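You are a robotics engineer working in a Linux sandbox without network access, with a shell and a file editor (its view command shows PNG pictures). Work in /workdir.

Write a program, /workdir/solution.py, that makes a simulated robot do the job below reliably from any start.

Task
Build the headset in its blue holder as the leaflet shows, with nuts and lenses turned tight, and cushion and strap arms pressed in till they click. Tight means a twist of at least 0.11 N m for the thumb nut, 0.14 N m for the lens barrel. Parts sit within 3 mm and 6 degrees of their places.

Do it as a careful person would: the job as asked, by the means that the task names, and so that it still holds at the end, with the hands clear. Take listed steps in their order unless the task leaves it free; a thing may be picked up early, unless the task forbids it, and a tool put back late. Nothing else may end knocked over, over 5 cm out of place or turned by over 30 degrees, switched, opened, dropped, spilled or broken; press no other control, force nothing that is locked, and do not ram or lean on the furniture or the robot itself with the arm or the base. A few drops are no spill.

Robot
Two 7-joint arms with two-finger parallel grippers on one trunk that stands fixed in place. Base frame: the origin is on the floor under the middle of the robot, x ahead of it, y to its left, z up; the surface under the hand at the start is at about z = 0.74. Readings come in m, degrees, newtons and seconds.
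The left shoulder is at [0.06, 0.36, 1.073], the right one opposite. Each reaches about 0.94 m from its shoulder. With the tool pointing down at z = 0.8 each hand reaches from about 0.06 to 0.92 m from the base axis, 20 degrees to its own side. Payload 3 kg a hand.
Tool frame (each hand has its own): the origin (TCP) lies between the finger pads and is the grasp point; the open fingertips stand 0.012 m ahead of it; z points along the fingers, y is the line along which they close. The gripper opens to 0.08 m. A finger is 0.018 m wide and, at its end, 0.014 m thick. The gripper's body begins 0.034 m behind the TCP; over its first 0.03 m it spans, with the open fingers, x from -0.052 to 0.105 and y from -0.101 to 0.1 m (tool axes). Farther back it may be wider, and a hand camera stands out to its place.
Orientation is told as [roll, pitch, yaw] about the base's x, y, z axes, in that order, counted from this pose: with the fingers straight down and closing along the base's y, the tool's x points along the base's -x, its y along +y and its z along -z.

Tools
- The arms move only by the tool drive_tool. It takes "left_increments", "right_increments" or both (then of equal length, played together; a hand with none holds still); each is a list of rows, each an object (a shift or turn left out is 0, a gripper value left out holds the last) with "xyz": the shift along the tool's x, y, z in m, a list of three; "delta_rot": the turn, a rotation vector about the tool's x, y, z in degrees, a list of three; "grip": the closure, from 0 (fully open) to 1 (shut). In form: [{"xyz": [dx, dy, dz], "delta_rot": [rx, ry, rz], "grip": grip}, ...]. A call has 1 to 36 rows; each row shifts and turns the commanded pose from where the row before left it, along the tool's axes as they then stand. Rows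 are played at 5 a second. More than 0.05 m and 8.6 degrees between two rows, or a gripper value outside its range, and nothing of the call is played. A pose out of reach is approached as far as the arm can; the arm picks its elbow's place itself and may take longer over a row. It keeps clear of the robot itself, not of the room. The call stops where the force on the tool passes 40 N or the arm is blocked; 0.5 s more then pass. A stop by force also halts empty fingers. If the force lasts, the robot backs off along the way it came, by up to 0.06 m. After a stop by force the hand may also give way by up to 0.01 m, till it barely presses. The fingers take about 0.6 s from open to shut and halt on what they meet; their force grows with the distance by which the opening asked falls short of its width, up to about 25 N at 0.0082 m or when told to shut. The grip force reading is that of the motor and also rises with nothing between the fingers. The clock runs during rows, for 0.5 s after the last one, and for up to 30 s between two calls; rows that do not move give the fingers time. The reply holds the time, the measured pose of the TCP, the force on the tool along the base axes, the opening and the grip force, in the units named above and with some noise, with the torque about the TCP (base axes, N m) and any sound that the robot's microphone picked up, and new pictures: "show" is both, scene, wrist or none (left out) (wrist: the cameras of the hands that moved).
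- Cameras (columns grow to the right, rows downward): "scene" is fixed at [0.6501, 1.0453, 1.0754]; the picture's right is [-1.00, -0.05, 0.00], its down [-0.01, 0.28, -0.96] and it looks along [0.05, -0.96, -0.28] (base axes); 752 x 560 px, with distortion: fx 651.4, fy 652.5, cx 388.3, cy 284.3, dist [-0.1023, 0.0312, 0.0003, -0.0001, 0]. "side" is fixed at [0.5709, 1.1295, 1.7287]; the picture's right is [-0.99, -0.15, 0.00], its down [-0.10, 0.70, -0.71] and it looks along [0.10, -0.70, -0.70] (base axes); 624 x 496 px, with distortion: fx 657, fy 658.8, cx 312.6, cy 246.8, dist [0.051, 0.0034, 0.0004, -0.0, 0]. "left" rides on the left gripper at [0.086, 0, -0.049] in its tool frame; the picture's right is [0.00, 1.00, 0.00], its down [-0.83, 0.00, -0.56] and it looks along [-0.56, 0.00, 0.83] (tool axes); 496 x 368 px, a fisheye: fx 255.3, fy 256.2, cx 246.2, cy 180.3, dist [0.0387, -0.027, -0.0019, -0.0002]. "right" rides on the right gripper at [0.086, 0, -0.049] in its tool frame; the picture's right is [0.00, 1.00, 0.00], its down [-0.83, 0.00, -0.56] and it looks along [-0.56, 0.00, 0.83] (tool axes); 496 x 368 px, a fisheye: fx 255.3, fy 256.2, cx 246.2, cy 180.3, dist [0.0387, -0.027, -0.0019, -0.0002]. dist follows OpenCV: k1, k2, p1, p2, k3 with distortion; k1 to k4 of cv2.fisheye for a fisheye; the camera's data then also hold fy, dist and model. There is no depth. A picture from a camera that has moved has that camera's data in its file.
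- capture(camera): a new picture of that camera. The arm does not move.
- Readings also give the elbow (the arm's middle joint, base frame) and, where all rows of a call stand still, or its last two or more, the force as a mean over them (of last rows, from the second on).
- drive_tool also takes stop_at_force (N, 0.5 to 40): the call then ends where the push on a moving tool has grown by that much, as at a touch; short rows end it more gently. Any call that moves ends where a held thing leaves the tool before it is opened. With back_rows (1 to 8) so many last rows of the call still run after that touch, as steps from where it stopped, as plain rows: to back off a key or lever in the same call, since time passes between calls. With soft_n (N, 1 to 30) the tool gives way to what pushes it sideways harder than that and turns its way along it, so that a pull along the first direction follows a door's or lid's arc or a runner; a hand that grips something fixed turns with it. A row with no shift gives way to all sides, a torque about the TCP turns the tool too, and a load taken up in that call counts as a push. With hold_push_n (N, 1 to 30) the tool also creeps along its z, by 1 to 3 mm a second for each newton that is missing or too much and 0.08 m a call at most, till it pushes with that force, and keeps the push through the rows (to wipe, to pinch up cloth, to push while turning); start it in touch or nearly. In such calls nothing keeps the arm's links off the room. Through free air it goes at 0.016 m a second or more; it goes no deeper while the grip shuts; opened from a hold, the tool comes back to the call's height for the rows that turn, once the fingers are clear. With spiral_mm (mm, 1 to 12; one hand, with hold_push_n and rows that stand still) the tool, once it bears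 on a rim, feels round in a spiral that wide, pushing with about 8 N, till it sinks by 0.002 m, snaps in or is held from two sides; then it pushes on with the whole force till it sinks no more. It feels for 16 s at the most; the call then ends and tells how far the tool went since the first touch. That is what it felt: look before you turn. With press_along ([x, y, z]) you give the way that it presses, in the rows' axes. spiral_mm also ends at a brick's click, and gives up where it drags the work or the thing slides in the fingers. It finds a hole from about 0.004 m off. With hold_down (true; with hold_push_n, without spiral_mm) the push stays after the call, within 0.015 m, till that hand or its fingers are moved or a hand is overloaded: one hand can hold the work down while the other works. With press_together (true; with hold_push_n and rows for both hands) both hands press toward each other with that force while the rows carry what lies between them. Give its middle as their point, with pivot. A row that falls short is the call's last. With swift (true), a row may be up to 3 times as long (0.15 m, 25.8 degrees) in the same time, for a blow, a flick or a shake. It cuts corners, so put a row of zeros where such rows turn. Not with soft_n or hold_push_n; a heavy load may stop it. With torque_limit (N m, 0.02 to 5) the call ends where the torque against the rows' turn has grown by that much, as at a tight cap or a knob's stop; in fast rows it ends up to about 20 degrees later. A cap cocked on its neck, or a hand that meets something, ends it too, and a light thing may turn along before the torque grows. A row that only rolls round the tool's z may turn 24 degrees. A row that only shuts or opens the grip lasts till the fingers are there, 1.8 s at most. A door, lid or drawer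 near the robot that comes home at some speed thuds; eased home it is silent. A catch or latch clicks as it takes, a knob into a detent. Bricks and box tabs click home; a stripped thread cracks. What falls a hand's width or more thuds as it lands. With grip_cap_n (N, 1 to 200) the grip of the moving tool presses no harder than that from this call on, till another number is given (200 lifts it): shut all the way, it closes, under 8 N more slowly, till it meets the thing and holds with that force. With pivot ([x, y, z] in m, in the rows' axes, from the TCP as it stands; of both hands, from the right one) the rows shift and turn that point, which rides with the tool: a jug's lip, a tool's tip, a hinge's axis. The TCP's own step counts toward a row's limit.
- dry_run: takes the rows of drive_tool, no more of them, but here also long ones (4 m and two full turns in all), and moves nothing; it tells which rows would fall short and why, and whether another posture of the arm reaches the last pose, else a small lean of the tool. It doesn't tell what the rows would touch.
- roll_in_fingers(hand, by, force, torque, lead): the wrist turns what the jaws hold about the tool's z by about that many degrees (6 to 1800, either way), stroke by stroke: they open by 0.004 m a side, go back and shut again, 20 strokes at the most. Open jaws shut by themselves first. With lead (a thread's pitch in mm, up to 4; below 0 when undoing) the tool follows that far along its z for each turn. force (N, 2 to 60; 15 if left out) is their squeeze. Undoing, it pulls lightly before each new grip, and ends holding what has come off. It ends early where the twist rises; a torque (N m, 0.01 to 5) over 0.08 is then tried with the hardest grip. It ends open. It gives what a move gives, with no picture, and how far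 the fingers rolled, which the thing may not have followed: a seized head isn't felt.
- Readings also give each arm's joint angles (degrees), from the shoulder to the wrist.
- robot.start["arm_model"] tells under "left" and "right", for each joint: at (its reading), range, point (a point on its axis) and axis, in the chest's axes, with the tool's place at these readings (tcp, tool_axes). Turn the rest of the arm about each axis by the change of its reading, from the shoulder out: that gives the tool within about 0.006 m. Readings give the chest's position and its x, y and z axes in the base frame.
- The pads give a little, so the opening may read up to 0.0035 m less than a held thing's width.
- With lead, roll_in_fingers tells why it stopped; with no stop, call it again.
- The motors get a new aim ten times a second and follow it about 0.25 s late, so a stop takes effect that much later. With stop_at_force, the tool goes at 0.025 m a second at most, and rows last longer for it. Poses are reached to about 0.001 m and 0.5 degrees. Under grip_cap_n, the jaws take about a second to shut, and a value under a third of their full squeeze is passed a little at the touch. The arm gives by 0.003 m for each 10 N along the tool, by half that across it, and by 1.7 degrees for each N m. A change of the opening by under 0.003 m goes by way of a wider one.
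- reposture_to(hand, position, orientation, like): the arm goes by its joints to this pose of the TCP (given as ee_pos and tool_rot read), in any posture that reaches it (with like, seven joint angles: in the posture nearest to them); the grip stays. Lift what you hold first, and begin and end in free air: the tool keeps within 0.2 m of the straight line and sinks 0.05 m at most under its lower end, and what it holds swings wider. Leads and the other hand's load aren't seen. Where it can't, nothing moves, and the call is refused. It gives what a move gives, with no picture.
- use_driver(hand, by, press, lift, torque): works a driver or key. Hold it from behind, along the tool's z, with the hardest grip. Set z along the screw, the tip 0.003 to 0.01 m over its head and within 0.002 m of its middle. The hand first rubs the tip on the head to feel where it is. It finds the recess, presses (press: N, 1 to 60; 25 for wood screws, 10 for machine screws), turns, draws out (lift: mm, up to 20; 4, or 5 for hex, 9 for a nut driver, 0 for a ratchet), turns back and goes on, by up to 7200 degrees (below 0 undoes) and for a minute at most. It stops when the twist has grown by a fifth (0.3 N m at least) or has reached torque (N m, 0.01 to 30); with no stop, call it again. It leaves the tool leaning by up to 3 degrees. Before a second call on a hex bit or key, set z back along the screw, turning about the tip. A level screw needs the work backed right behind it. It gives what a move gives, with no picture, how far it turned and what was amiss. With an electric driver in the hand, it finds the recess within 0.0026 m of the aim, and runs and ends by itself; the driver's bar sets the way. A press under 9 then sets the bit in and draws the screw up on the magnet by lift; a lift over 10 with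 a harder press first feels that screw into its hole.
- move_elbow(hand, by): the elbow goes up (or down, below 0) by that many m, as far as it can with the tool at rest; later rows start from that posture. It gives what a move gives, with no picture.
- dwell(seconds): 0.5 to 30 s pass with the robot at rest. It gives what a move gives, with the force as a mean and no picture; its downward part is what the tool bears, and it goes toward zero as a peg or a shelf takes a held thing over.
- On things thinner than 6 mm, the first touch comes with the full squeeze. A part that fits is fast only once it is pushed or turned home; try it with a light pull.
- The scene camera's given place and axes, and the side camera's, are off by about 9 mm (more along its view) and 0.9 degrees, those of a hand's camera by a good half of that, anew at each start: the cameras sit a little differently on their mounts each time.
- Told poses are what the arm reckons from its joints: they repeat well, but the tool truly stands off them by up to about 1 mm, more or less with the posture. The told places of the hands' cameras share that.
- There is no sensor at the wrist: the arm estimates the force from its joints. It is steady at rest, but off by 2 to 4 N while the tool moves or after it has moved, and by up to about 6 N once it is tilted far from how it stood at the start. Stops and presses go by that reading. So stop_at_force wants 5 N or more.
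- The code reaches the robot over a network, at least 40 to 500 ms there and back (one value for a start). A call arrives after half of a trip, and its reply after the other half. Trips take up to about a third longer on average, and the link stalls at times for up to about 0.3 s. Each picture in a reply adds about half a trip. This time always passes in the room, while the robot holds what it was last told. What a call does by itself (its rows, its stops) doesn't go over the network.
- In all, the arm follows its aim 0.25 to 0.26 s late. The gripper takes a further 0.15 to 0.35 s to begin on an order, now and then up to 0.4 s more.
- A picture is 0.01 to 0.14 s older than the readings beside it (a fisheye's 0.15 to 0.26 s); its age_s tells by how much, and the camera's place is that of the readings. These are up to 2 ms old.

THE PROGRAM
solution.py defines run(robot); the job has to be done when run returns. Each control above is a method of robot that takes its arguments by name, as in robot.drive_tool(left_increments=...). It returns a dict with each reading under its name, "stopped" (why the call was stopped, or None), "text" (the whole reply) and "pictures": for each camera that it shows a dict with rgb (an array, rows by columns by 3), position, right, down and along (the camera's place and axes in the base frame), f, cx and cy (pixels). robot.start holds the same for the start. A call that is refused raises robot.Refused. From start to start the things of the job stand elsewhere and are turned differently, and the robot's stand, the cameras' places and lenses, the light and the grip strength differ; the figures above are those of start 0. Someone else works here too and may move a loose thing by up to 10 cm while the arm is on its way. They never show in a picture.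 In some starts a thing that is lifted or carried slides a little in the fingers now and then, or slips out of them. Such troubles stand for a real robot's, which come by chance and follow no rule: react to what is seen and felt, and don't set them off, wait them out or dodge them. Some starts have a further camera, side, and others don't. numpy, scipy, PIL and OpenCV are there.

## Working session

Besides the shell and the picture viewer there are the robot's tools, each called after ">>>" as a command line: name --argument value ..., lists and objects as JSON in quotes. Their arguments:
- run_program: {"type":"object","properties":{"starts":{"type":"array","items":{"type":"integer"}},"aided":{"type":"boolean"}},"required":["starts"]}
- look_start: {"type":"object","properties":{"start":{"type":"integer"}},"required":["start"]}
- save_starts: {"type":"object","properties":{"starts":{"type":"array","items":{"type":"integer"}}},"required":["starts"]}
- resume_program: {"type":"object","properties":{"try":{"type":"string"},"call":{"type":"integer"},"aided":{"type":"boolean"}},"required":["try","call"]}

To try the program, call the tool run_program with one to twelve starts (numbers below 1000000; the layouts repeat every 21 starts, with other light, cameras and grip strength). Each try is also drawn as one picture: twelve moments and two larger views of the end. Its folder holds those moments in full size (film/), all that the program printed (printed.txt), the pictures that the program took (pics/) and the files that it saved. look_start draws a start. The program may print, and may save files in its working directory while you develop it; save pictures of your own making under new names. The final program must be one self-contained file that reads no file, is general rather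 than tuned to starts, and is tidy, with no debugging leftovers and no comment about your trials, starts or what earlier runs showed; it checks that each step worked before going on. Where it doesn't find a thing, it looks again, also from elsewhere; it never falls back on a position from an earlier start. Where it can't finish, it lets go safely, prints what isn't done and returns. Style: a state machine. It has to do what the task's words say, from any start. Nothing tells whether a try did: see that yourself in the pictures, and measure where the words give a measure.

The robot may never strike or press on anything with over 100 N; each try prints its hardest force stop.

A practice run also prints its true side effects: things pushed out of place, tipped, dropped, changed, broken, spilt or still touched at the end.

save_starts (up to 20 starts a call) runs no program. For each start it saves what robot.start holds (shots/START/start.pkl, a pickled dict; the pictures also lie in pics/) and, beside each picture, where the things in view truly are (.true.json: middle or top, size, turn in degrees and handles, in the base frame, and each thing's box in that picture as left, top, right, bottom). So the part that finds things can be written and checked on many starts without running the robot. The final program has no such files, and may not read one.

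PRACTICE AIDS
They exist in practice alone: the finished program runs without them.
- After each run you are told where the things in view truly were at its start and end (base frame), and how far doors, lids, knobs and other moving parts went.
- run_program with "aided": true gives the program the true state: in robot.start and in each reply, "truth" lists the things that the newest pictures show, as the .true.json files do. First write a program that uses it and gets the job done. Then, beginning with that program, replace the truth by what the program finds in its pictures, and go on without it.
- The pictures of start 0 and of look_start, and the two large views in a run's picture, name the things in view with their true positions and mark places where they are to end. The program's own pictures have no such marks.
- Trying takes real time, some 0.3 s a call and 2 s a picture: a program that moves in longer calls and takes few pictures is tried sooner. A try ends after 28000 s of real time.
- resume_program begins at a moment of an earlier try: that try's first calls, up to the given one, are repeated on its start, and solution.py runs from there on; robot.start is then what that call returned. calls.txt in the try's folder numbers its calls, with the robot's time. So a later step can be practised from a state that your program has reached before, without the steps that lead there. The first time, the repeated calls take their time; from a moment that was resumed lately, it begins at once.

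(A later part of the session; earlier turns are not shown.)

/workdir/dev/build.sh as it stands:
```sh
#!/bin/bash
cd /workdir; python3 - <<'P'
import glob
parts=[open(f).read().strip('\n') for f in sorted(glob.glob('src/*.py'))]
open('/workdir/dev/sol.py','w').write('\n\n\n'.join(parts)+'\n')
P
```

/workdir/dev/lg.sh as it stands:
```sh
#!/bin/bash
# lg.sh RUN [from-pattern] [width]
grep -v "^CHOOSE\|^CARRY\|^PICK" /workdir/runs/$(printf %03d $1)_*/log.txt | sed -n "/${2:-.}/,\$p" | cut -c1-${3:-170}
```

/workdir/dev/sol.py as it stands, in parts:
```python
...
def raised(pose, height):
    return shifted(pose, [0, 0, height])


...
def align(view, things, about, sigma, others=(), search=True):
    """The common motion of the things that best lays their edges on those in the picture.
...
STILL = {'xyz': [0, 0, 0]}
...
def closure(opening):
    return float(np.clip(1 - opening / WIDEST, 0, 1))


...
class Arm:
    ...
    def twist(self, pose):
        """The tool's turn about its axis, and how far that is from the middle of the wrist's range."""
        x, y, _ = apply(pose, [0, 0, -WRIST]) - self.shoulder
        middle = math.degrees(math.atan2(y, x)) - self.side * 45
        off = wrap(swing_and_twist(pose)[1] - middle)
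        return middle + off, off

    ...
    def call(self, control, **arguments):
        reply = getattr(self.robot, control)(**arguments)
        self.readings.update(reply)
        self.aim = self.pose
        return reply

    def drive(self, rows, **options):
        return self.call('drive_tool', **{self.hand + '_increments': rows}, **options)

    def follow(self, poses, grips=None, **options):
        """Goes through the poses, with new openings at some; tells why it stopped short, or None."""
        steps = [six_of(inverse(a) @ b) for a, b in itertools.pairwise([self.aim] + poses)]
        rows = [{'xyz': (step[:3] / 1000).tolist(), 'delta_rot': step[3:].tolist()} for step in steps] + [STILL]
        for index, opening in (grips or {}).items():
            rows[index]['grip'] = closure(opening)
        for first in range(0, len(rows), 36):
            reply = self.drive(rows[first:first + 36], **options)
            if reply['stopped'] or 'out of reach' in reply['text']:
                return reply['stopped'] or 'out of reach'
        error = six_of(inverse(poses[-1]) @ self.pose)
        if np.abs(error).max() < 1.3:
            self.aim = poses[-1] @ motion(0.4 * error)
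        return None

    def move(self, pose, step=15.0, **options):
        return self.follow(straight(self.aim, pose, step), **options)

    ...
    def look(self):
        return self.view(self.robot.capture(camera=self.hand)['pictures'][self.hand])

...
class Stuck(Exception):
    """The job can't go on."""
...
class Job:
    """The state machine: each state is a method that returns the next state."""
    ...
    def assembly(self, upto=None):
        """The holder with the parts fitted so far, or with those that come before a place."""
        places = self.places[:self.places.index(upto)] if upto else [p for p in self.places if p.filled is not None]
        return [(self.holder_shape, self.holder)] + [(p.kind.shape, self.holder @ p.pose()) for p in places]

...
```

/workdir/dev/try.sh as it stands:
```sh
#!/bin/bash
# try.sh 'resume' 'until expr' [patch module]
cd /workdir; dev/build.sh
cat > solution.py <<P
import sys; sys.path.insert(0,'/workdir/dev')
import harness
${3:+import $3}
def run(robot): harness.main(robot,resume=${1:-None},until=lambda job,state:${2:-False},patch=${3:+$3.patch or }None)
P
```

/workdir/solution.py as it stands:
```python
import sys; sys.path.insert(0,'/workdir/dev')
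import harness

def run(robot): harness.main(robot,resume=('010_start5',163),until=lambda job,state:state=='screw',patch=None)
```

```bash
cd /workdir && dev/lg.sh 12
```

```text
resumed ('010_start5', 163) choose
APPROACH @163 right eye screen <- eye screen left tilt 40 stage cost 8.1 open 64.37523740180386 [927.3 263.3 118.5]
  #164 338s L 23r  [925.3 263.1 802.6] [0.3 40.0 -166.3] w64.0 F [1.4 -0.9 2.9] Tz 0.13 q7 -125 
     fit p165 eye screen sup 0.69 n145 [0.43 0.36 -0.11 -0.00 0.00 2.38]
  #166 340s L 3r  [924.2 262.8 779.5] [-0.2 40.2 -164.4] w64.0 F [1.0 -0.3 1.0] Tz 0.03 q7 -122 
  #167 342s L 7r saf=8.0 [924.4 263.5 757.0] [0.0 39.8 -163.9] w64.0 F [1.4 0.1 0.0] Tz -0.09 q7 -123 
  #168 344s L 2r  [924.5 263.4 757.3] [0.1 39.7 -163.9] w43.3 F [1.2 0.4 0.3] Tz -0.06 q7 -123 
     fit p169 eye screen sup 0.62 n121 [-0.92 -4.42 -0.05 -0.01 -0.00 -15.76]
SET_DOWN @169
  #170 350s L 23r  [624.9 -4.1 773.9] pg[0.90 0.82 16.53 -0.04 -0.11 0.09] w43.3 F [1.5 -1.0 0.6] Tz 0.16 q7 -58 
  #171 352s L 7r saf=8.0 [624.9 -3.4 757.5] pg[0.19 0.77 0.14 -0.04 -0.11 0.09] w43.3 F [1.2 -0.7 1.3] Tz 0.29 q7 -57 
  #172 353s L 2r  [624.9 -3.4 757.4] [0.2 39.6 -148.9] w55.3 F [0.6 -0.8 1.4] Tz 0.25 q7 -57 
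  #173 355s L 5r  [624.6 -3.4 802.8] [0.2 39.6 -148.9] w55.3 F [0.4 -1.3 0.5] Tz 0.03 q7 -60 
APPROACH @173 right eye screen <- eye screen right tilt -10 final cost 2.0 open 58 [630.8 -0.2 120.1]
  #174 362s L 31r  [398.9 469.0 1009.9] [-0.1 -0.1 0.1] w55.3 F [-0.2 -1.8 1.4] Tz -0.01 q7 -1 
  #175 367s R 22r  [630.5 -0.5 803.2] [-0.1 -10.0 30.0] w58.1 F [-0.4 -0.2 0.6] Tz 0.20 q7 13 
     fit p176 eye screen sup 0.69 n153 [0.21 0.47 -0.19 0.00 -0.00 -0.49]
  #177 369s R 3r  [629.3 -1.2 779.9] [-0.1 -10.0 29.9] w58.1 F [-1.5 0.1 -0.1] Tz 0.24 q7 14 
  #178 371s R 7r saf=8.0 [630.2 -0.7 758.3] [-0.1 -10.0 29.5] w58.1 F [-0.8 0.4 0.3] Tz 0.17 q7 15 
  #179 373s R 2r  [630.2 -0.7 758.1] [-0.1 -10.0 29.4] w43.0 F [-0.5 -0.6 0.8] Tz 0.27 q7 15 
     fit p180 eye screen sup 0.58 n121 [0.40 1.09 -0.05 -0.03 0.00 0.29]
  #181 377s R 16r  [767.3 -31.8 806.9] pg[0.46 0.61 17.37 0.06 0.07 -0.23] w43.0 F [-0.6 -0.4 -0.7] Tz 0.03 q7 -59 
INSERT @181
     fit p182 eye screen sup 0.37 n122 [0.04 0.00 0.06 -0.01 0.03 -0.04]
     fit p182 eye screen sup 0.39 n121 [0.12 0.00 0.16 -0.14 0.72 -0.00]
     fit p182 holder sup 0.44 n562 [-1.29 -0.13 0.06 0.02 -0.01 -0.03]
  #183 379s R 2r  [766.6 -29.9 798.1] pg[-0.19 0.01 8.57 -0.05 0.05 -0.22] w43.0 F [-2.1 0.5 0.9] Tz 0.09 q7 -59 
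  #184 380s R 7r saf=8.0 [767.1 -30.5 794.4] pg[0.35 0.57 4.87 0.15 0.25 0.24] w43.0 F [-0.7 -0.3 0.7] Tz 0.16 q7 -60 STOP 6 force
  #185 385s R 20r saf=24.0 [766.3 -29.8 791.5] pg[-0.20 -0.31 1.98 -0.06 -0.25 -0.22] w43.0 F [1.4 0.1 1.5] Tz 0.03 q7 -59 
  #186 386s R 2r  [766.3 -29.9 791.5] pg[-0.10 -0.31 1.98 -0.06 -0.25 -0.22] w43.0 F [0.8 0.3 1.2] Tz -0.01 q7 -59 
  #187 388s R 4r saf=8.0 [767.1 -30.3 790.6] pg[0.21 0.46 1.07 -0.15 0.05 0.09] w43.0 F [0.5 -1.5 4.7] Tz 0.12 q7 -60 
     fit p188 eye screen sup 0.38 n100 [0.01 -0.04 0.04 0.01 -0.05 -0.07]
     fit p188 eye screen sup 0.59 n99 [0.08 0.12 0.45 0.22 -2.33 -0.05]
     fit p188 holder sup 0.44 n586 [-0.13 0.52 -0.44 0.01 0.01 -0.00]
  #189 390s R 2r  [767.1 -30.4 790.6] [-0.1 -9.9 89.4] w49.0 F [0.0 -0.3 -0.8] Tz 0.04 q7 -60 
INSPECT @189
  #190 391s R 4r  [766.1 -29.9 827.5] [-0.1 -10.0 89.4] w49.0 F [0.6 -0.4 0.6] Tz 0.08 q7 -59 
     fit p191 holder sup 0.49 n862 [0.15 -0.15 0.29 0.02 -0.00 -0.01]
     fit p191 eye screen sup 0.65 n151 [-0.56 -1.02 0.78 0.18 -0.05 -0.04]
     fit p191 eye screen sup 0.72 n151 [-0.57 -1.50 0.84 -0.73 -0.41 -0.04]
APPROACH @191 visor housing <- visor housing right tilt -10 final cost 0.6 open 39 [846.9 -279.1 -86.7]
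  #192 396s R 16r  [853.1 -278.6 820.9] [-0.1 -10.1 3.3] w39.0 F [-0.9 0.2 0.5] Tz 0.22 q7 6 
     fit p193 visor housing sup 0.47 n597 [-0.62 0.41 -0.34 -0.00 0.01 0.13]
  #194 398s R 3r  [853.5 -278.4 797.1] [-0.1 -10.1 3.3] w39.0 F [-1.8 0.2 1.6] Tz 0.23 q7 6 
  #195 400s R 7r saf=8.0 [853.6 -278.1 775.4] [-0.1 -10.1 3.3] w39.0 F [-0.9 0.0 0.7] Tz 0.23 q7 6 
  #196 401s R 2r  [853.6 -278.1 775.5] [-0.1 -10.1 3.3] w24.5 F [-0.4 0.1 -0.1] Tz 0.12 q7 6 
     fit p197 visor housing sup 0.35 n462 [0.56 -1.11 -0.15 0.02 -0.00 -0.17]
  #198 406s R 18r  [766.8 1.6 829.3] pg[0.11 0.04 32.41 -0.17 -0.05 -0.02] w24.5 F [-1.2 1.8 -1.9] Tz 0.17 q7 34 
INSERT @198
     fit p199 visor housing sup 0.39 n462 [0.07 -0.03 -0.23 0.05 0.12 -0.10]
     fit p199 visor housing sup 0.47 n462 [0.86 0.12 -0.63 0.20 -0.19 0.02]
     fit p199 holder sup 0.44 n348 [0.09 0.66 -0.13 0.00 -0.02 0.04]
  #200 407s R 2r  [766.3 1.0 820.9] pg[0.40 -0.17 23.49 0.02 0.16 0.05] w24.5 F [-0.9 -0.7 0.3] Tz 0.04 q7 34 
  #201 411s R 14r saf=8.0 [767.0 1.1 800.4] pg[0.27 0.46 2.98 0.02 0.16 -0.05] w24.5 F [-1.0 0.5 -0.1] Tz 0.02 q7 34 STOP 13 force
  #202 415s R 20r saf=24.0 [766.5 1.6 798.6] pg[0.08 -0.11 1.20 -0.08 -0.34 -0.04] w24.5 F [0.0 -1.9 -1.2] Tz 0.26 q7 34 
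  #203 416s R 2r  [766.5 1.6 799.7] pg[-0.22 0.02 2.27 0.12 0.16 0.05] w24.5 F [-2.3 -2.7 -1.5] Tz 0.18 q7 34 
  #204 418s R 3r saf=8.0 [766.6 1.5 797.5] pg[-0.12 0.11 0.07 0.12 0.16 0.05] w24.5 F [-0.6 -2.4 2.4] Tz 0.36 q7 34 
     fit p205 visor housing sup 0.45 n456 [0.18 0.12 0.01 0.08 -0.00 -0.08]
     fit p205 visor housing sup 0.45 n457 [0.28 0.13 -0.01 0.08 -0.05 -0.08]
     fit p205 holder sup 0.36 n152 [0.20 0.50 0.05 -0.00 0.01 -0.03]
  #206 420s R 2r  [766.6 1.4 797.5] [-0.2 -10.2 -0.1] w29.5 F [-0.5 -1.4 1.4] Tz 0.20 q7 34 
INSPECT @206
  #207 422s R 4r  [766.7 1.7 835.7] [-0.6 -10.0 0.0] w29.5 F [-1.5 0.5 0.0] Tz 0.14 q7 34 
     fit p208 holder sup 0.38 n188 [0.26 0.21 -0.15 0.00 0.00 0.02]
     fit p208 visor housing sup 0.47 n565 [-0.59 0.08 -0.42 -0.08 0.02 -0.07]
     fit p208 visor housing sup 0.52 n563 [-1.23 0.51 -0.82 0.20 -0.11 -0.21]
APPROACH @208 left thumb nut <- thumb nut right tilt 0 stage cost 0.0 open 30 [678.0 -450.5 -0.0]
  #209 429s R 19r  [679.2 -451.0 803.8] [0.3 0.0 15.4] w29.5 F [-0.8 -0.1 1.0] Tz 0.21 q7 -20 
     fit p210 thumb nut sup 0.68 n72 [-0.99 -1.84 -0.07 0.00 -0.00 -0.00]
  #211 430s R 3r  [677.6 -451.6 781.3] [0.0 -0.3 14.9] w29.5 F [-0.8 -0.1 -0.7] Tz 0.31 q7 -19 
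  #212 433s R 7r saf=8.0 [677.7 -452.4 759.5] [0.0 -0.3 14.9] w29.5 F [-1.2 1.4 0.4] Tz 0.24 q7 -19 
  #213 434s R 2r  [677.7 -452.4 759.5] [0.4 0.1 14.9] w15.4 F [-0.5 0.4 1.3] Tz 0.17 q7 -19 
     fit p214 thumb nut sup 0.76 n51 [-0.45 0.15 -0.04 -0.00 -0.00 0.00]
SET_DOWN @214
  #215 438s R 17r  [570.5 -200.9 776.6] pg[0.75 -0.66 17.07 -0.22 0.04 0.40] w15.4 F [-0.1 2.1 -1.2] Tz 0.14 q7 8 
  #216 440s R 7r saf=8.0 [570.4 -200.5 759.3] pg[0.33 -0.84 -0.23 -0.32 0.02 -0.10] w15.4 F [0.1 -0.1 0.1] Tz 0.19 q7 9 
  #217 442s R 2r  [570.4 -200.5 759.3] [0.5 0.4 14.8] w21.4 F [-0.1 0.0 1.3] Tz 0.24 q7 9 
  #218 444s R 5r  [570.0 -200.0 804.5] [0.5 0.4 14.8] w21.4 F [-0.9 -2.2 -1.1] Tz 0.14 q7 8 
APPROACH @218 left thumb nut <- thumb nut left tilt 0 final cost 0.0 open 30 [569.2 -200.3 -0.1]
  #219 448s R 16r  [399.3 -469.5 1010.6] [0.1 -0.1 0.0] w21.4 F [-1.0 0.5 0.5] Tz 0.22 q7 -16 
  #220 454s L 26r  [569.7 -201.3 804.3] [0.2 0.2 0.1] w30.4 F [2.2 0.4 -1.3] Tz 0.00 q7 46 
     fit p221 thumb nut sup 0.72 n72 [0.53 -0.07 -0.03 0.00 0.00 0.00]
  #222 456s L 3r  [569.7 -201.4 781.6] [0.2 0.2 0.2] w30.4 F [2.4 -1.0 -1.3] Tz -0.14 q7 46 
  #223 458s L 7r saf=8.0 [569.8 -200.7 760.3] [0.1 -0.1 -0.2] w30.4 F [3.0 -1.2 1.1] Tz 0.02 q7 46 
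  #224 459s L 2r  [569.8 -200.7 760.2] [0.1 -0.1 -0.2] w14.4 F [3.0 -1.4 1.2] Tz 0.02 q7 46 
     fit p225 thumb nut sup 0.75 n48 [-0.28 -0.14 -0.03 -0.00 0.00 -0.00]
  #226 464s L 18r  [761.2 72.6 832.4] pg[0.72 0.58 24.72 0.11 -0.15 0.33] w14.4 F [0.8 -0.8 -0.2] Tz 0.08 q7 -63 
INSERT @226
     fit p227 thumb nut sup 0.73 n48 [-0.00 0.01 -0.06 -0.01 0.02 -0.00]
     fit p227 thumb nut sup 0.73 n49 [0.17 0.01 -0.17 -0.03 0.14 -0.00]
     fit p227 holder sup 0.47 n426 [-0.51 -0.35 -0.54 -0.00 -0.01 0.05]
  #228 465s L 2r  [760.7 73.2 823.2] pg[0.71 0.39 16.01 -0.09 -0.12 -0.22] w14.4 F [2.6 0.0 -0.9] Tz 0.07 q7 -63 
  #229 468s L 11r saf=8.0 [760.9 73.7 812.7] pg[0.20 0.59 5.50 0.01 -0.12 -0.22] w14.4 F [2.5 -0.6 -0.8] Tz 0.02 q7 -63 STOP 10 force
     fit p230 thumb nut sup 0.73 n48 [0.03 0.01 0.01 -0.02 0.05 -0.00]
     fit p230 thumb nut sup 0.74 n48 [0.07 0.02 0.02 -0.05 0.88 -0.00]
     fit p230 holder sup 0.37 n398 [1.04 0.79 0.26 -0.00 -0.01 -0.05]
SCREW @230
```

```bash
cd /workdir && cat > dev/p1.py <<'E'
from sol import *
def patch(job,log):
    def screw():
        arm=job.plan.arm
        for i in range(5):
            r=arm.call('roll_in_fingers',hand=arm.hand,by=360,lead=1.5,torque=0.16)
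            view=arm.look()
            g=job.plan.goal
            fit=align(view,[(job.part.kind.shape,raised(g,2.5))],g,(.3,.3,2.5,.05,.05,.01),job.assembly()) if 0 else __import__('sol').align(view,[(job.part.kind.shape,raised(g,2.5))],g,(.3,.3,2.5,.05,.05,.01),job.assembly())
        raise Stuck('test')
    job.screw=screw
E
dev/try.sh "('012_start5',230)" "False" p1
```

```text
(no output)
```

>>> resume_program --try "012_start5" --call 230

```text
start 5: the program ran to its end; ended at 469 s after 0 calls; force stops 0; side effects: hs nut1 is still touched; picture: runs/013_start5/film.png
truly, at the start (base frame, m): main board middle [0.792, 0.453, 0.746], turned 154.0 degrees; flat battery middle [0.647, 0.131, 0.745], turned -57.0 degrees; cooling fan middle [0.699, 0.288, 0.745], turned 75.0 degrees; screen carrier middle [0.823, 0.218, 0.749], turned -84.0 degrees; visor housing middle [0.848, -0.279, 0.757], turned -86.0 degrees; camera module middle [0.581, -0.024, 0.748], turned 126.0 degrees; eye screen middle [0.582, 0.456, 0.745], turned 6.0 degrees; camera module middle [0.603, 0.253, 0.748], turned -8.0 degrees; eye screen middle [0.926, 0.264, 0.745], turned -59.0 degrees; thumb nut middle [0.836, -0.14, 0.748], turned -37.0 degrees; lens barrel middle [0.584, -0.13, 0.751], turned -61.0 degrees; strap arm middle [0.578, 0.095, 0.745], turned 99.0 degrees; thumb nut middle [0.678, -0.453, 0.748], turned -76.0 degrees; lens barrel middle [0.581, -0.288, 0.751], turned -120.0 degrees; strap arm middle [0.665, 0.006, 0.745], turned -109.0 degrees; face cushion middle [0.703, -0.251, 0.767], turned -78.0 degrees
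truly, at the end (base frame, m): main board middle [0.767, 0.001, 0.762], turned -90.0 degrees; screen carrier middle [0.767, 0.001, 0.767], turned -90.0 degrees; visor housing middle [0.761, 0.001, 0.779], turned -90.0 degrees; eye screen middle [0.768, 0.033, 0.778], turned 0.0 degrees; camera module middle [0.727, 0.047, 0.76], turned 90.0 degrees; eye screen middle [0.768, -0.031, 0.778], turned 0.0 degrees; thumb nut middle [0.836, -0.14, 0.748], turned -37.0 degrees; lens barrel middle [0.584, -0.13, 0.751], turned -61.0 degrees; strap arm middle [0.578, 0.095, 0.745], turned 99.0 degrees; thumb nut middle [0.761, 0.073, 0.801], turned -179.0 degrees; lens barrel middle [0.581, -0.288, 0.751], turned -120.0 degrees; strap arm middle [0.63, 0.201, 0.745], turned 180.0 degrees; face cushion middle [0.703, -0.251, 0.767], turned -78.0 degrees; front cover middle [0.761, 0.0, 0.775], turned -90.0 degrees; leaflet middle [1.024, -0.035, 0.873], turned -90.0 degrees
Traceback (most recent call last):
  File "/workdir/dev/harness.py", line 69, in main
    save(job,state,w.n); P=job.plan
    ~~~~^^^^^^^^^^^^^^^
  File "/workdir/dev/harness.py", line 43, in save
    P(open('ck/%d.pkl'%n,'wb')).dump((d,[p.filled for p in job.places],[a.mount for a in job.arms],state))
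    ~~~~~~~~~~~~~~~~~~~~~~~~~~~~~~~~^^^^^^^^^^^^^^^^^^^^^^^^^^^^^^^^^^^^^^^^^^^^^^^^^^^^^^^^^^^^^^^^^^^^^^
AttributeError: Can't get local object 'patch.<locals>.screw'

done ['visor housing'] calls 230 real 0
```

```bash
cd /workdir && dev/lg.sh 13 . 600
```

```text
resumed ('012_start5', 230) screw
Traceback (most recent call last):
  File "/workdir/dev/harness.py", line 69, in main
    save(job,state,w.n); P=job.plan
    ~~~~^^^^^^^^^^^^^^^
  File "/workdir/dev/harness.py", line 43, in save
    P(open('ck/%d.pkl'%n,'wb')).dump((d,[p.filled for p in job.places],[a.mount for a in job.arms],state))
    ~~~~~~~~~~~~~~~~~~~~~~~~~~~~~~~~^^^^^^^^^^^^^^^^^^^^^^^^^^^^^^^^^^^^^^^^^^^^^^^^^^^^^^^^^^^^^^^^^^^^^^
AttributeError: Can't get local object 'patch.<locals>.screw'
```

```bash
cd /workdir && cat > dev/p1.py <<'E'
from sol import *
import sol
def patch(job,log):
    def screw(job):
        arm=job.plan.arm
        for i in range(4):
            r=arm.call('roll_in_fingers',hand=arm.hand,by=360,lead=1.5,torque=0.16)
            view=arm.look()
            g=job.plan.goal
            sol.align(view,[(job.part.kind.shape,raised(g,2.5))],g,(.3,.3,2.5,.05,.05,.01),job.assembly())
        raise Stuck('test')
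    Job.screw=screw
E
dev/try.sh "('012_start5',230)" "False" p1
```

```text
(no output)
```

>>> resume_program --try "012_start5" --call 230

```text
start 5: the program ran to its end; ended at 586 s after 8 calls; force stops 0; side effects: none; picture: runs/014_start5/film.png
truly, at the start (base frame, m): main board middle [0.792, 0.453, 0.746], turned 154.0 degrees; flat battery middle [0.647, 0.131, 0.745], turned -57.0 degrees; cooling fan middle [0.699, 0.288, 0.745], turned 75.0 degrees; screen carrier middle [0.823, 0.218, 0.749], turned -84.0 degrees; visor housing middle [0.848, -0.279, 0.757], turned -86.0 degrees; camera module middle [0.581, -0.024, 0.748], turned 126.0 degrees; eye screen middle [0.582, 0.456, 0.745], turned 6.0 degrees; camera module middle [0.603, 0.253, 0.748], turned -8.0 degrees; eye screen middle [0.926, 0.264, 0.745], turned -59.0 degrees; thumb nut middle [0.836, -0.14, 0.748], turned -37.0 degrees; lens barrel middle [0.584, -0.13, 0.751], turned -61.0 degrees; strap arm middle [0.578, 0.095, 0.745], turned 99.0 degrees; thumb nut middle [0.678, -0.453, 0.748], turned -76.0 degrees; lens barrel middle [0.581, -0.288, 0.751], turned -120.0 degrees; strap arm middle [0.665, 0.006, 0.745], turned -109.0 degrees; face cushion middle [0.703, -0.251, 0.767], turned -78.0 degrees
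truly, at the end (base frame, m): screen carrier middle [0.765, 0.001, 0.767], turned -90.0 degrees; visor housing middle [0.759, 0.0, 0.779], turned -90.0 degrees; eye screen middle [0.766, 0.033, 0.778], turned 0.0 degrees; eye screen middle [0.767, -0.031, 0.778], turned 0.0 degrees; thumb nut middle [0.836, -0.14, 0.748], turned -37.0 degrees; lens barrel middle [0.584, -0.13, 0.751], turned -61.0 degrees; strap arm middle [0.578, 0.095, 0.745], turned 99.0 degrees; thumb nut middle [0.759, 0.073, 0.798], turned -159.0 degrees; lens barrel middle [0.581, -0.288, 0.751], turned -120.0 degrees; strap arm middle [0.63, 0.201, 0.745], turned 180.0 degrees; face cushion middle [0.703, -0.251, 0.767], turned -78.0 degrees; front cover middle [0.759, 0.0, 0.775], turned -90.0 degrees; leaflet middle [1.024, -0.035, 0.873], turned -90.0 degrees
STUCK test
done ['visor housing'] calls 238 real 145
```

```bash
cd /workdir && dev/lg.sh 14 . 600
```

```text
resumed ('012_start5', 230) screw
SCREW @230
  #231 497s L roll_in_fingers by=360 lead=1.5 torque=0.16 [760.1 72.7 812.4] pg[0.30 -1.16 4.93 -0.30 0.24 -0.67] w25.4 F [-0.6 -0.9 0.9] Tz -0.09 q7 -63 fingers rolled: 360.0 | strokes: 4
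     fit p232 thumb nut sup 0.53 n76 [0.00 -0.74 1.74 0.01 0.00 -0.00]
  #233 526s L roll_in_fingers by=360 lead=1.5 torque=0.16 [759.9 73.2 812.0] pg[-0.23 -1.26 4.53 -0.00 0.34 -0.87] w25.4 F [1.7 0.1 1.7] Tz -0.07 q7 -63 fingers rolled: 360.0 | strokes: 4
     fit p234 thumb nut sup 0.33 n76 [-0.04 -0.67 0.56 0.01 -0.00 -0.00]
  #235 556s L roll_in_fingers by=360 lead=1.5 torque=0.16 [759.5 73.3 811.3] pg[-0.40 -1.66 3.83 0.00 0.54 -1.07] w25.4 F [0.3 -1.4 -0.7] Tz -0.10 q7 -63 fingers rolled: 360.0 | strokes: 4
     fit p236 thumb nut sup 0.23 n76 [-0.04 -0.48 -0.37 0.00 -0.00 -0.00]
  #237 585s L roll_in_fingers by=360 lead=1.5 torque=0.16 [759.0 73.2 810.4] pg[-0.41 -2.09 2.94 0.21 0.83 -1.07] w25.6 F [2.4 -0.1 -0.4] Tz -0.03 q7 -63 fingers rolled: 360.0 | strokes: 4
     fit p238 thumb nut sup 0.23 n76 [-0.03 -0.20 -1.09 0.00 -0.00 -0.00]
STUCK test
```

```bash
cd /workdir && cat > dev/p1.py <<'E'
from sol import *
import sol
def roll(angle):
    n=math.ceil(abs(angle)/23.5); return [{'delta_rot':[0,0,angle/n]}]*n
def patch(job,log):
    def screw(job):
        arm=job.plan.arm; g=job.plan.goal
        arm.move(raised(arm.pose,-0.7))
        first=arm.twist(arm.pose)[1]+130
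        arm.drive(roll(first)+[STILL],torque_limit=0.1)
        for i in range(9):
            arm.drive([{'grip':closure(20)},{'xyz':[0,0,0.0006]}]+roll(-(130-arm.twist(arm.pose)[1]))+[STILL,{'grip':closure(12.5)}])
            r=arm.drive(roll(260)+[STILL],torque_limit=0.1)
            view=arm.look()
            sol.align(view,[(job.part.kind.shape,raised(g,2.5))],g,(.5,.5,2.5,.05,.05,.01),job.assembly())
            if r['stopped']: break
        arm.drive([{'grip':closure(20)}]+roll(-arm.twist(arm.pose)[1]*-1)+[STILL])
        arm.call('roll_in_fingers',hand=arm.hand,by=360,lead=0.8,torque=0.16)
        view=arm.look()
        sol.align(view,[(job.part.kind.shape,raised(g,0))],g,(.5,.5,2.5,.05,.05,.01),job.assembly())
        raise Stuck('test')
    Job.screw=screw
E
dev/try.sh "('012_start5',230)" "False" p1
```

```text
(no output)
```

>>> resume_program --try "012_start5" --call 230

```text
start 5: the program ran to its end; ended at 510 s after 8 calls; force stops 0; side effects: none; picture: runs/015_start5/film.png
truly, at the start (base frame, m): main board middle [0.792, 0.453, 0.746], turned 154.0 degrees; flat battery middle [0.647, 0.131, 0.745], turned -57.0 degrees; cooling fan middle [0.699, 0.288, 0.745], turned 75.0 degrees; screen carrier middle [0.823, 0.218, 0.749], turned -84.0 degrees; visor housing middle [0.848, -0.279, 0.757], turned -86.0 degrees; camera module middle [0.581, -0.024, 0.748], turned 126.0 degrees; eye screen middle [0.582, 0.456, 0.745], turned 6.0 degrees; camera module middle [0.603, 0.253, 0.748], turned -8.0 degrees; eye screen middle [0.926, 0.264, 0.745], turned -59.0 degrees; thumb nut middle [0.836, -0.14, 0.748], turned -37.0 degrees; lens barrel middle [0.584, -0.13, 0.751], turned -61.0 degrees; strap arm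 middle [0.578, 0.095, 0.745], turned 99.0 degrees; thumb nut middle [0.678, -0.453, 0.748], turned -76.0 degrees; lens barrel middle [0.581, -0.288, 0.751], turned -120.0 degrees; strap arm middle [0.665, 0.006, 0.745], turned -109.0 degrees; face cushion middle [0.703, -0.251, 0.767], turned -78.0 degrees
truly, at the end (base frame, m): screen carrier middle [0.766, 0.001, 0.767], turned -90.0 degrees; visor housing middle [0.76, 0.001, 0.779], turned -90.0 degrees; eye screen middle [0.767, 0.033, 0.778], turned 0.0 degrees; eye screen middle [0.768, -0.03, 0.778], turned 0.0 degrees; thumb nut middle [0.836, -0.14, 0.748], turned -37.0 degrees; lens barrel middle [0.584, -0.13, 0.751], turned -61.0 degrees; strap arm middle [0.578, 0.095, 0.745], turned 99.0 degrees; thumb nut middle [0.76, 0.074, 0.8], turned -13.0 degrees; lens barrel middle [0.581, -0.288, 0.751], turned -120.0 degrees; strap arm middle [0.63, 0.201, 0.745], turned 180.0 degrees; face cushion middle [0.703, -0.251, 0.767], turned -78.0 degrees; front cover middle [0.76, 0.001, 0.775], turned -90.0 degrees; leaflet middle [1.024, -0.035, 0.873], turned -90.0 degrees
STUCK test
done ['visor housing'] calls 238 real 55
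```

```bash
cd /workdir && dev/lg.sh 15 . 400
```

```text
resumed ('012_start5', 230) screw
SCREW @230
  #231 470s L 2r  [760.7 73.5 812.4] pg[-0.40 -0.43 4.93 0.10 -0.06 -0.07] w15.4 F [1.6 0.8 0.5] Tz -0.06 q7 -63 
  #232 472s L 6r torque_limit=0.1 [760.4 72.9 812.1] pg[0.83 -0.52 4.63 0.18 0.33 -106.87] w15.4 F [2.4 -0.1 0.9] Tz -0.05 q7 -162 
  #233 477s L 16r  [760.7 73.3 811.4] pg[0.55 -0.95 3.93 -0.48 -0.23 153.23] w15.4 F [1.2 -0.4 0.2] Tz 0.10 q7 78 
  #234 479s L 13r torque_limit=0.1 [760.8 73.2 811.2] pg[-0.08 -0.79 3.72 -0.20 -0.03 52.13] w14.6 F [0.5 -2.1 -0.4] Tz -0.02 q7 -14 STOP 6: the torque grew by the amount asked cmd=meas
     fit p235 thumb nut sup 0.75 n50 [0.39 -0.12 1.38 -0.00 0.00 -0.00]
  #236 481s L 4r  [760.4 73.0 811.2] pg[0.03 -0.99 3.73 -0.18 0.07 22.73] w19.6 F [0.0 -0.3 1.0] Tz -0.03 q7 -41 
  #237 510s L roll_in_fingers by=360 lead=0.8 torque=0.16 [760.1 73.5 811.2] pg[-0.46 -1.32 3.73 -0.28 0.05 22.43] w25.2 F [2.1 1.9 1.0] Tz -0.05 q7 -42 fingers rolled: 360.0 | strokes: 4
     fit p238 thumb nut sup 0.68 n75 [0.57 -0.79 2.83 0.00 0.00 -0.00]
STUCK test
```

```bash
cd /workdir && cat > dev/p1.py <<'E'
from sol import *
import sol
def roll(angle):
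    n=math.ceil(abs(angle)/23.5); return [{'delta_rot':[0,0,angle/n]}]*n
def patch(job,log):
    def screw(job):
        arm=job.plan.arm; g=job.plan.goal
        def see(h):
            view=arm.look()
            sol.align(view,[(job.part.kind.shape,raised(g,h))],g,(.5,.5,1.5,.05,.05,.01),job.assembly())
        arm.move(raised(arm.pose,-0.7))
        first=arm.twist(arm.pose)[1]+135
        arm.drive(roll(first)+[STILL])
        for i in range(9):
            arm.drive([{'grip':closure(20)},{'xyz':[0,0,0.0006*(i<7)]}]+roll(-270)+[STILL,{'grip':closure(13.5)},STILL]+roll(270)+[STILL])
            if i in (3,5,6,7,8): see(2.5 if i<5 else 0)
        arm.drive([{'grip':closure(20)}]+roll(-135)+[STILL])
        arm.call('roll_in_fingers',hand=arm.hand,by=360,lead=0.8,torque=0.16); see(0)
        arm.drive([{'grip':1},STILL,STILL])
        for i in range(5): arm.drive(roll(10)+[STILL]*3)
        arm.drive(roll(60)+[STILL]*3); see(0)
        raise Stuck('test')
    Job.screw=screw
E
dev/try.sh "('012_start5',230)" "False" p1
```

```text
(no output)
```

>>> resume_program --try "012_start5" --call 230

```text
start 5: the program ran to its end; ended at 591 s after 27 calls; force stops 0; side effects: hs nut1 is still touched; picture: runs/016_start5/film.png
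truly, at the start (base frame, m): main board middle [0.792, 0.453, 0.746], turned 154.0 degrees; flat battery middle [0.647, 0.131, 0.745], turned -57.0 degrees; cooling fan middle [0.699, 0.288, 0.745], turned 75.0 degrees; screen carrier middle [0.823, 0.218, 0.749], turned -84.0 degrees; visor housing middle [0.848, -0.279, 0.757], turned -86.0 degrees; camera module middle [0.581, -0.024, 0.748], turned 126.0 degrees; eye screen middle [0.582, 0.456, 0.745], turned 6.0 degrees; camera module middle [0.603, 0.253, 0.748], turned -8.0 degrees; eye screen middle [0.926, 0.264, 0.745], turned -59.0 degrees; thumb nut middle [0.836, -0.14, 0.748], turned -37.0 degrees; lens barrel middle [0.584, -0.13, 0.751], turned -61.0 degrees; strap arm middle [0.578, 0.095, 0.745], turned 99.0 degrees; thumb nut middle [0.678, -0.453, 0.748], turned -76.0 degrees; lens barrel middle [0.581, -0.288, 0.751], turned -120.0 degrees; strap arm middle [0.665, 0.006, 0.745], turned -109.0 degrees; face cushion middle [0.703, -0.251, 0.767], turned -78.0 degrees
truly, at the end (base frame, m): screen carrier middle [0.766, 0.0, 0.767], turned -90.0 degrees; visor housing middle [0.76, 0.0, 0.779], turned -90.0 degrees; eye screen middle [0.766, 0.032, 0.778], turned 1.0 degrees; eye screen middle [0.767, -0.031, 0.778], turned 0.0 degrees; thumb nut middle [0.836, -0.14, 0.748], turned -37.0 degrees; lens barrel middle [0.584, -0.13, 0.751], turned -61.0 degrees; strap arm middle [0.578, 0.095, 0.745], turned 99.0 degrees; thumb nut middle [0.76, 0.073, 0.796], turned 154.0 degrees; lens barrel middle [0.581, -0.288, 0.751], turned -120.0 degrees; strap arm middle [0.63, 0.201, 0.745], turned 180.0 degrees; face cushion middle [0.703, -0.251, 0.767], turned -78.0 degrees; front cover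 middle [0.76, 0.0, 0.775], turned -90.0 degrees; leaflet middle [1.024, -0.035, 0.873], turned -90.0 degrees
STUCK test
done ['visor housing'] calls 257 real 209
```

```bash
cd /workdir && dev/lg.sh 16 . 400
```

```text
resumed ('012_start5', 230) screw
SCREW @230
  #231 470s L 2r  [760.7 73.5 812.4] pg[-0.40 -0.43 4.93 0.10 -0.06 -0.07] w15.4 F [1.7 0.7 0.6] Tz -0.06 q7 -63 
  #232 472s L 6r  [760.4 73.1 812.1] pg[0.67 -0.55 4.63 0.20 0.31 -112.17] w15.4 F [1.6 0.2 1.5] Tz -0.01 q7 -167 
  #233 480s L 30r  [760.4 72.7 810.4] pg[1.06 -0.59 2.93 0.10 0.24 -111.77] w15.7 F [2.8 -0.7 0.0] Tz -0.03 q7 -166 
  #234 488s L 30r  [760.6 72.8 810.1] pg[0.92 -0.38 2.62 0.04 0.34 -111.97] w15.6 F [1.6 1.2 -0.9] Tz -0.11 q7 -166 
  #235 496s L 30r  [760.7 72.9 810.1] pg[0.87 -0.26 2.63 0.20 0.31 -111.87] w14.6 F [0.4 -1.1 0.9] Tz -0.14 q7 -166 
  #236 504s L 30r  [760.7 73.2 809.6] pg[0.59 -0.19 2.13 0.40 0.44 -111.87] w14.6 F [1.6 0.8 0.0] Tz 0.20 q7 -166 
     fit p237 thumb nut sup 0.76 n50 [0.55 -0.30 -0.61 0.00 0.00 0.00]
  #238 513s L 30r  [760.5 73.3 808.5] pg[0.43 -0.45 1.02 0.14 0.41 -111.87] w14.6 F [1.5 0.2 -0.6] Tz 0.01 q7 -166 
  #239 521s L 30r  [760.2 73.7 808.5] pg[0.16 -0.81 1.03 0.40 0.01 -111.87] w14.6 F [2.9 -0.2 -0.1] Tz 0.06 q7 -166 
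     fit p240 thumb nut sup 0.75 n50 [0.29 -0.33 0.95 0.00 0.00 -0.00]
  #241 530s L 30r  [759.2 73.8 808.3] pg[-0.04 -1.80 0.83 0.11 0.24 -111.97] w14.6 F [-4.9 1.1 3.9] Tz 0.17 q7 -166 
     fit p242 thumb nut sup 0.78 n50 [0.53 -0.37 0.13 0.00 0.00 -0.00]
  #243 539s L 30r  [760.4 73.7 808.3] pg[0.13 -0.59 0.83 0.34 0.11 -112.17] w14.9 F [-2.5 1.3 2.5] Tz 0.10 q7 -166 
     fit p244 thumb nut sup 0.76 n50 [0.27 -0.22 -0.33 0.00 0.00 -0.00]
  #245 549s L 30r  [760.5 73.3 808.3] pg[0.43 -0.45 0.82 0.14 0.41 -111.87] w15.5 F [1.5 -0.6 1.2] Tz 0.01 q7 -166 
     fit p246 thumb nut sup 0.76 n51 [0.53 -0.33 -0.34 0.00 0.00 0.00]
  #247 552s L 8r  [760.2 72.8 806.8] pg[0.30 -1.29 -0.68 -0.46 -0.09 23.03] w20.2 F [0.1 -0.8 -2.3] Tz -0.07 q7 -40 
  #248 580s L roll_in_fingers by=360 lead=0.8 torque=0.16 [759.7 72.3 808.5] pg[1.24 -1.16 1.03 0.06 0.40 -85.67] w25.4 F [2.0 -0.7 0.3] Tz -0.12 q7 -141 fingers rolled: 145.0 | strokes: 4 | stopped: the twist at the wrist rose to the torque asked for
     fit p249 thumb nut sup 0.60 n75 [1.06 -0.10 -0.11 0.00 0.00 0.00]
  #250 582s L 3r  [759.7 72.3 808.5] pg[1.24 -1.16 1.03 0.06 0.40 -85.67] w14.4 F [1.3 0.4 1.3] Tz -0.11 q7 -141 
  #251 584s L 4r  [759.9 72.4 808.5] pg[1.23 -0.99 1.03 0.12 0.37 -95.57] w14.4 F [2.4 -0.6 1.4] Tz 0.10 q7 -150 
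  #252 585s L 4r  [759.9 72.6 808.5] pg[1.13 -0.99 1.03 0.26 0.40 -105.67] w15.0 F [2.2 0.1 1.0] Tz 0.23 q7 -160 
  #253 587s L 4r  [759.9 72.8 808.5] pg[1.02 -1.06 1.03 0.33 0.35 -115.87] w15.4 F [2.3 -1.9 -0.3] Tz -0.12 q7 -169 
  #254 588s L 4r  [760.0 72.7 808.9] pg[1.21 -1.00 1.43 0.50 0.36 -125.77] w15.0 F [2.2 -0.8 -1.0] Tz -0.09 q7 -179 
  #255 590s L 4r  [759.8 72.5 808.9] pg[1.36 -1.21 1.43 0.27 0.72 -135.77] w14.4 F [1.1 -1.1 -1.3] Tz -0.06 q7 -188 
  #256 591s L 6r  [760.0 72.2 809.0] pg[1.63 -1.32 1.52 -0.10 0.53 -166.57] w15.2 F [1.3 -3.4 0.2] Tz 0.05 q7 -209 left hand out of reach, approached as far as the arm can: row 2 (row 2: joint 7 at its end (1 is at the shoulder); short by 0.0 m and 10.0 degrees)
     fit p257 thumb nut sup 0.77 n53 [0.33 -1.61 -0.75 0.00 0.00 0.00]
STUCK test
```

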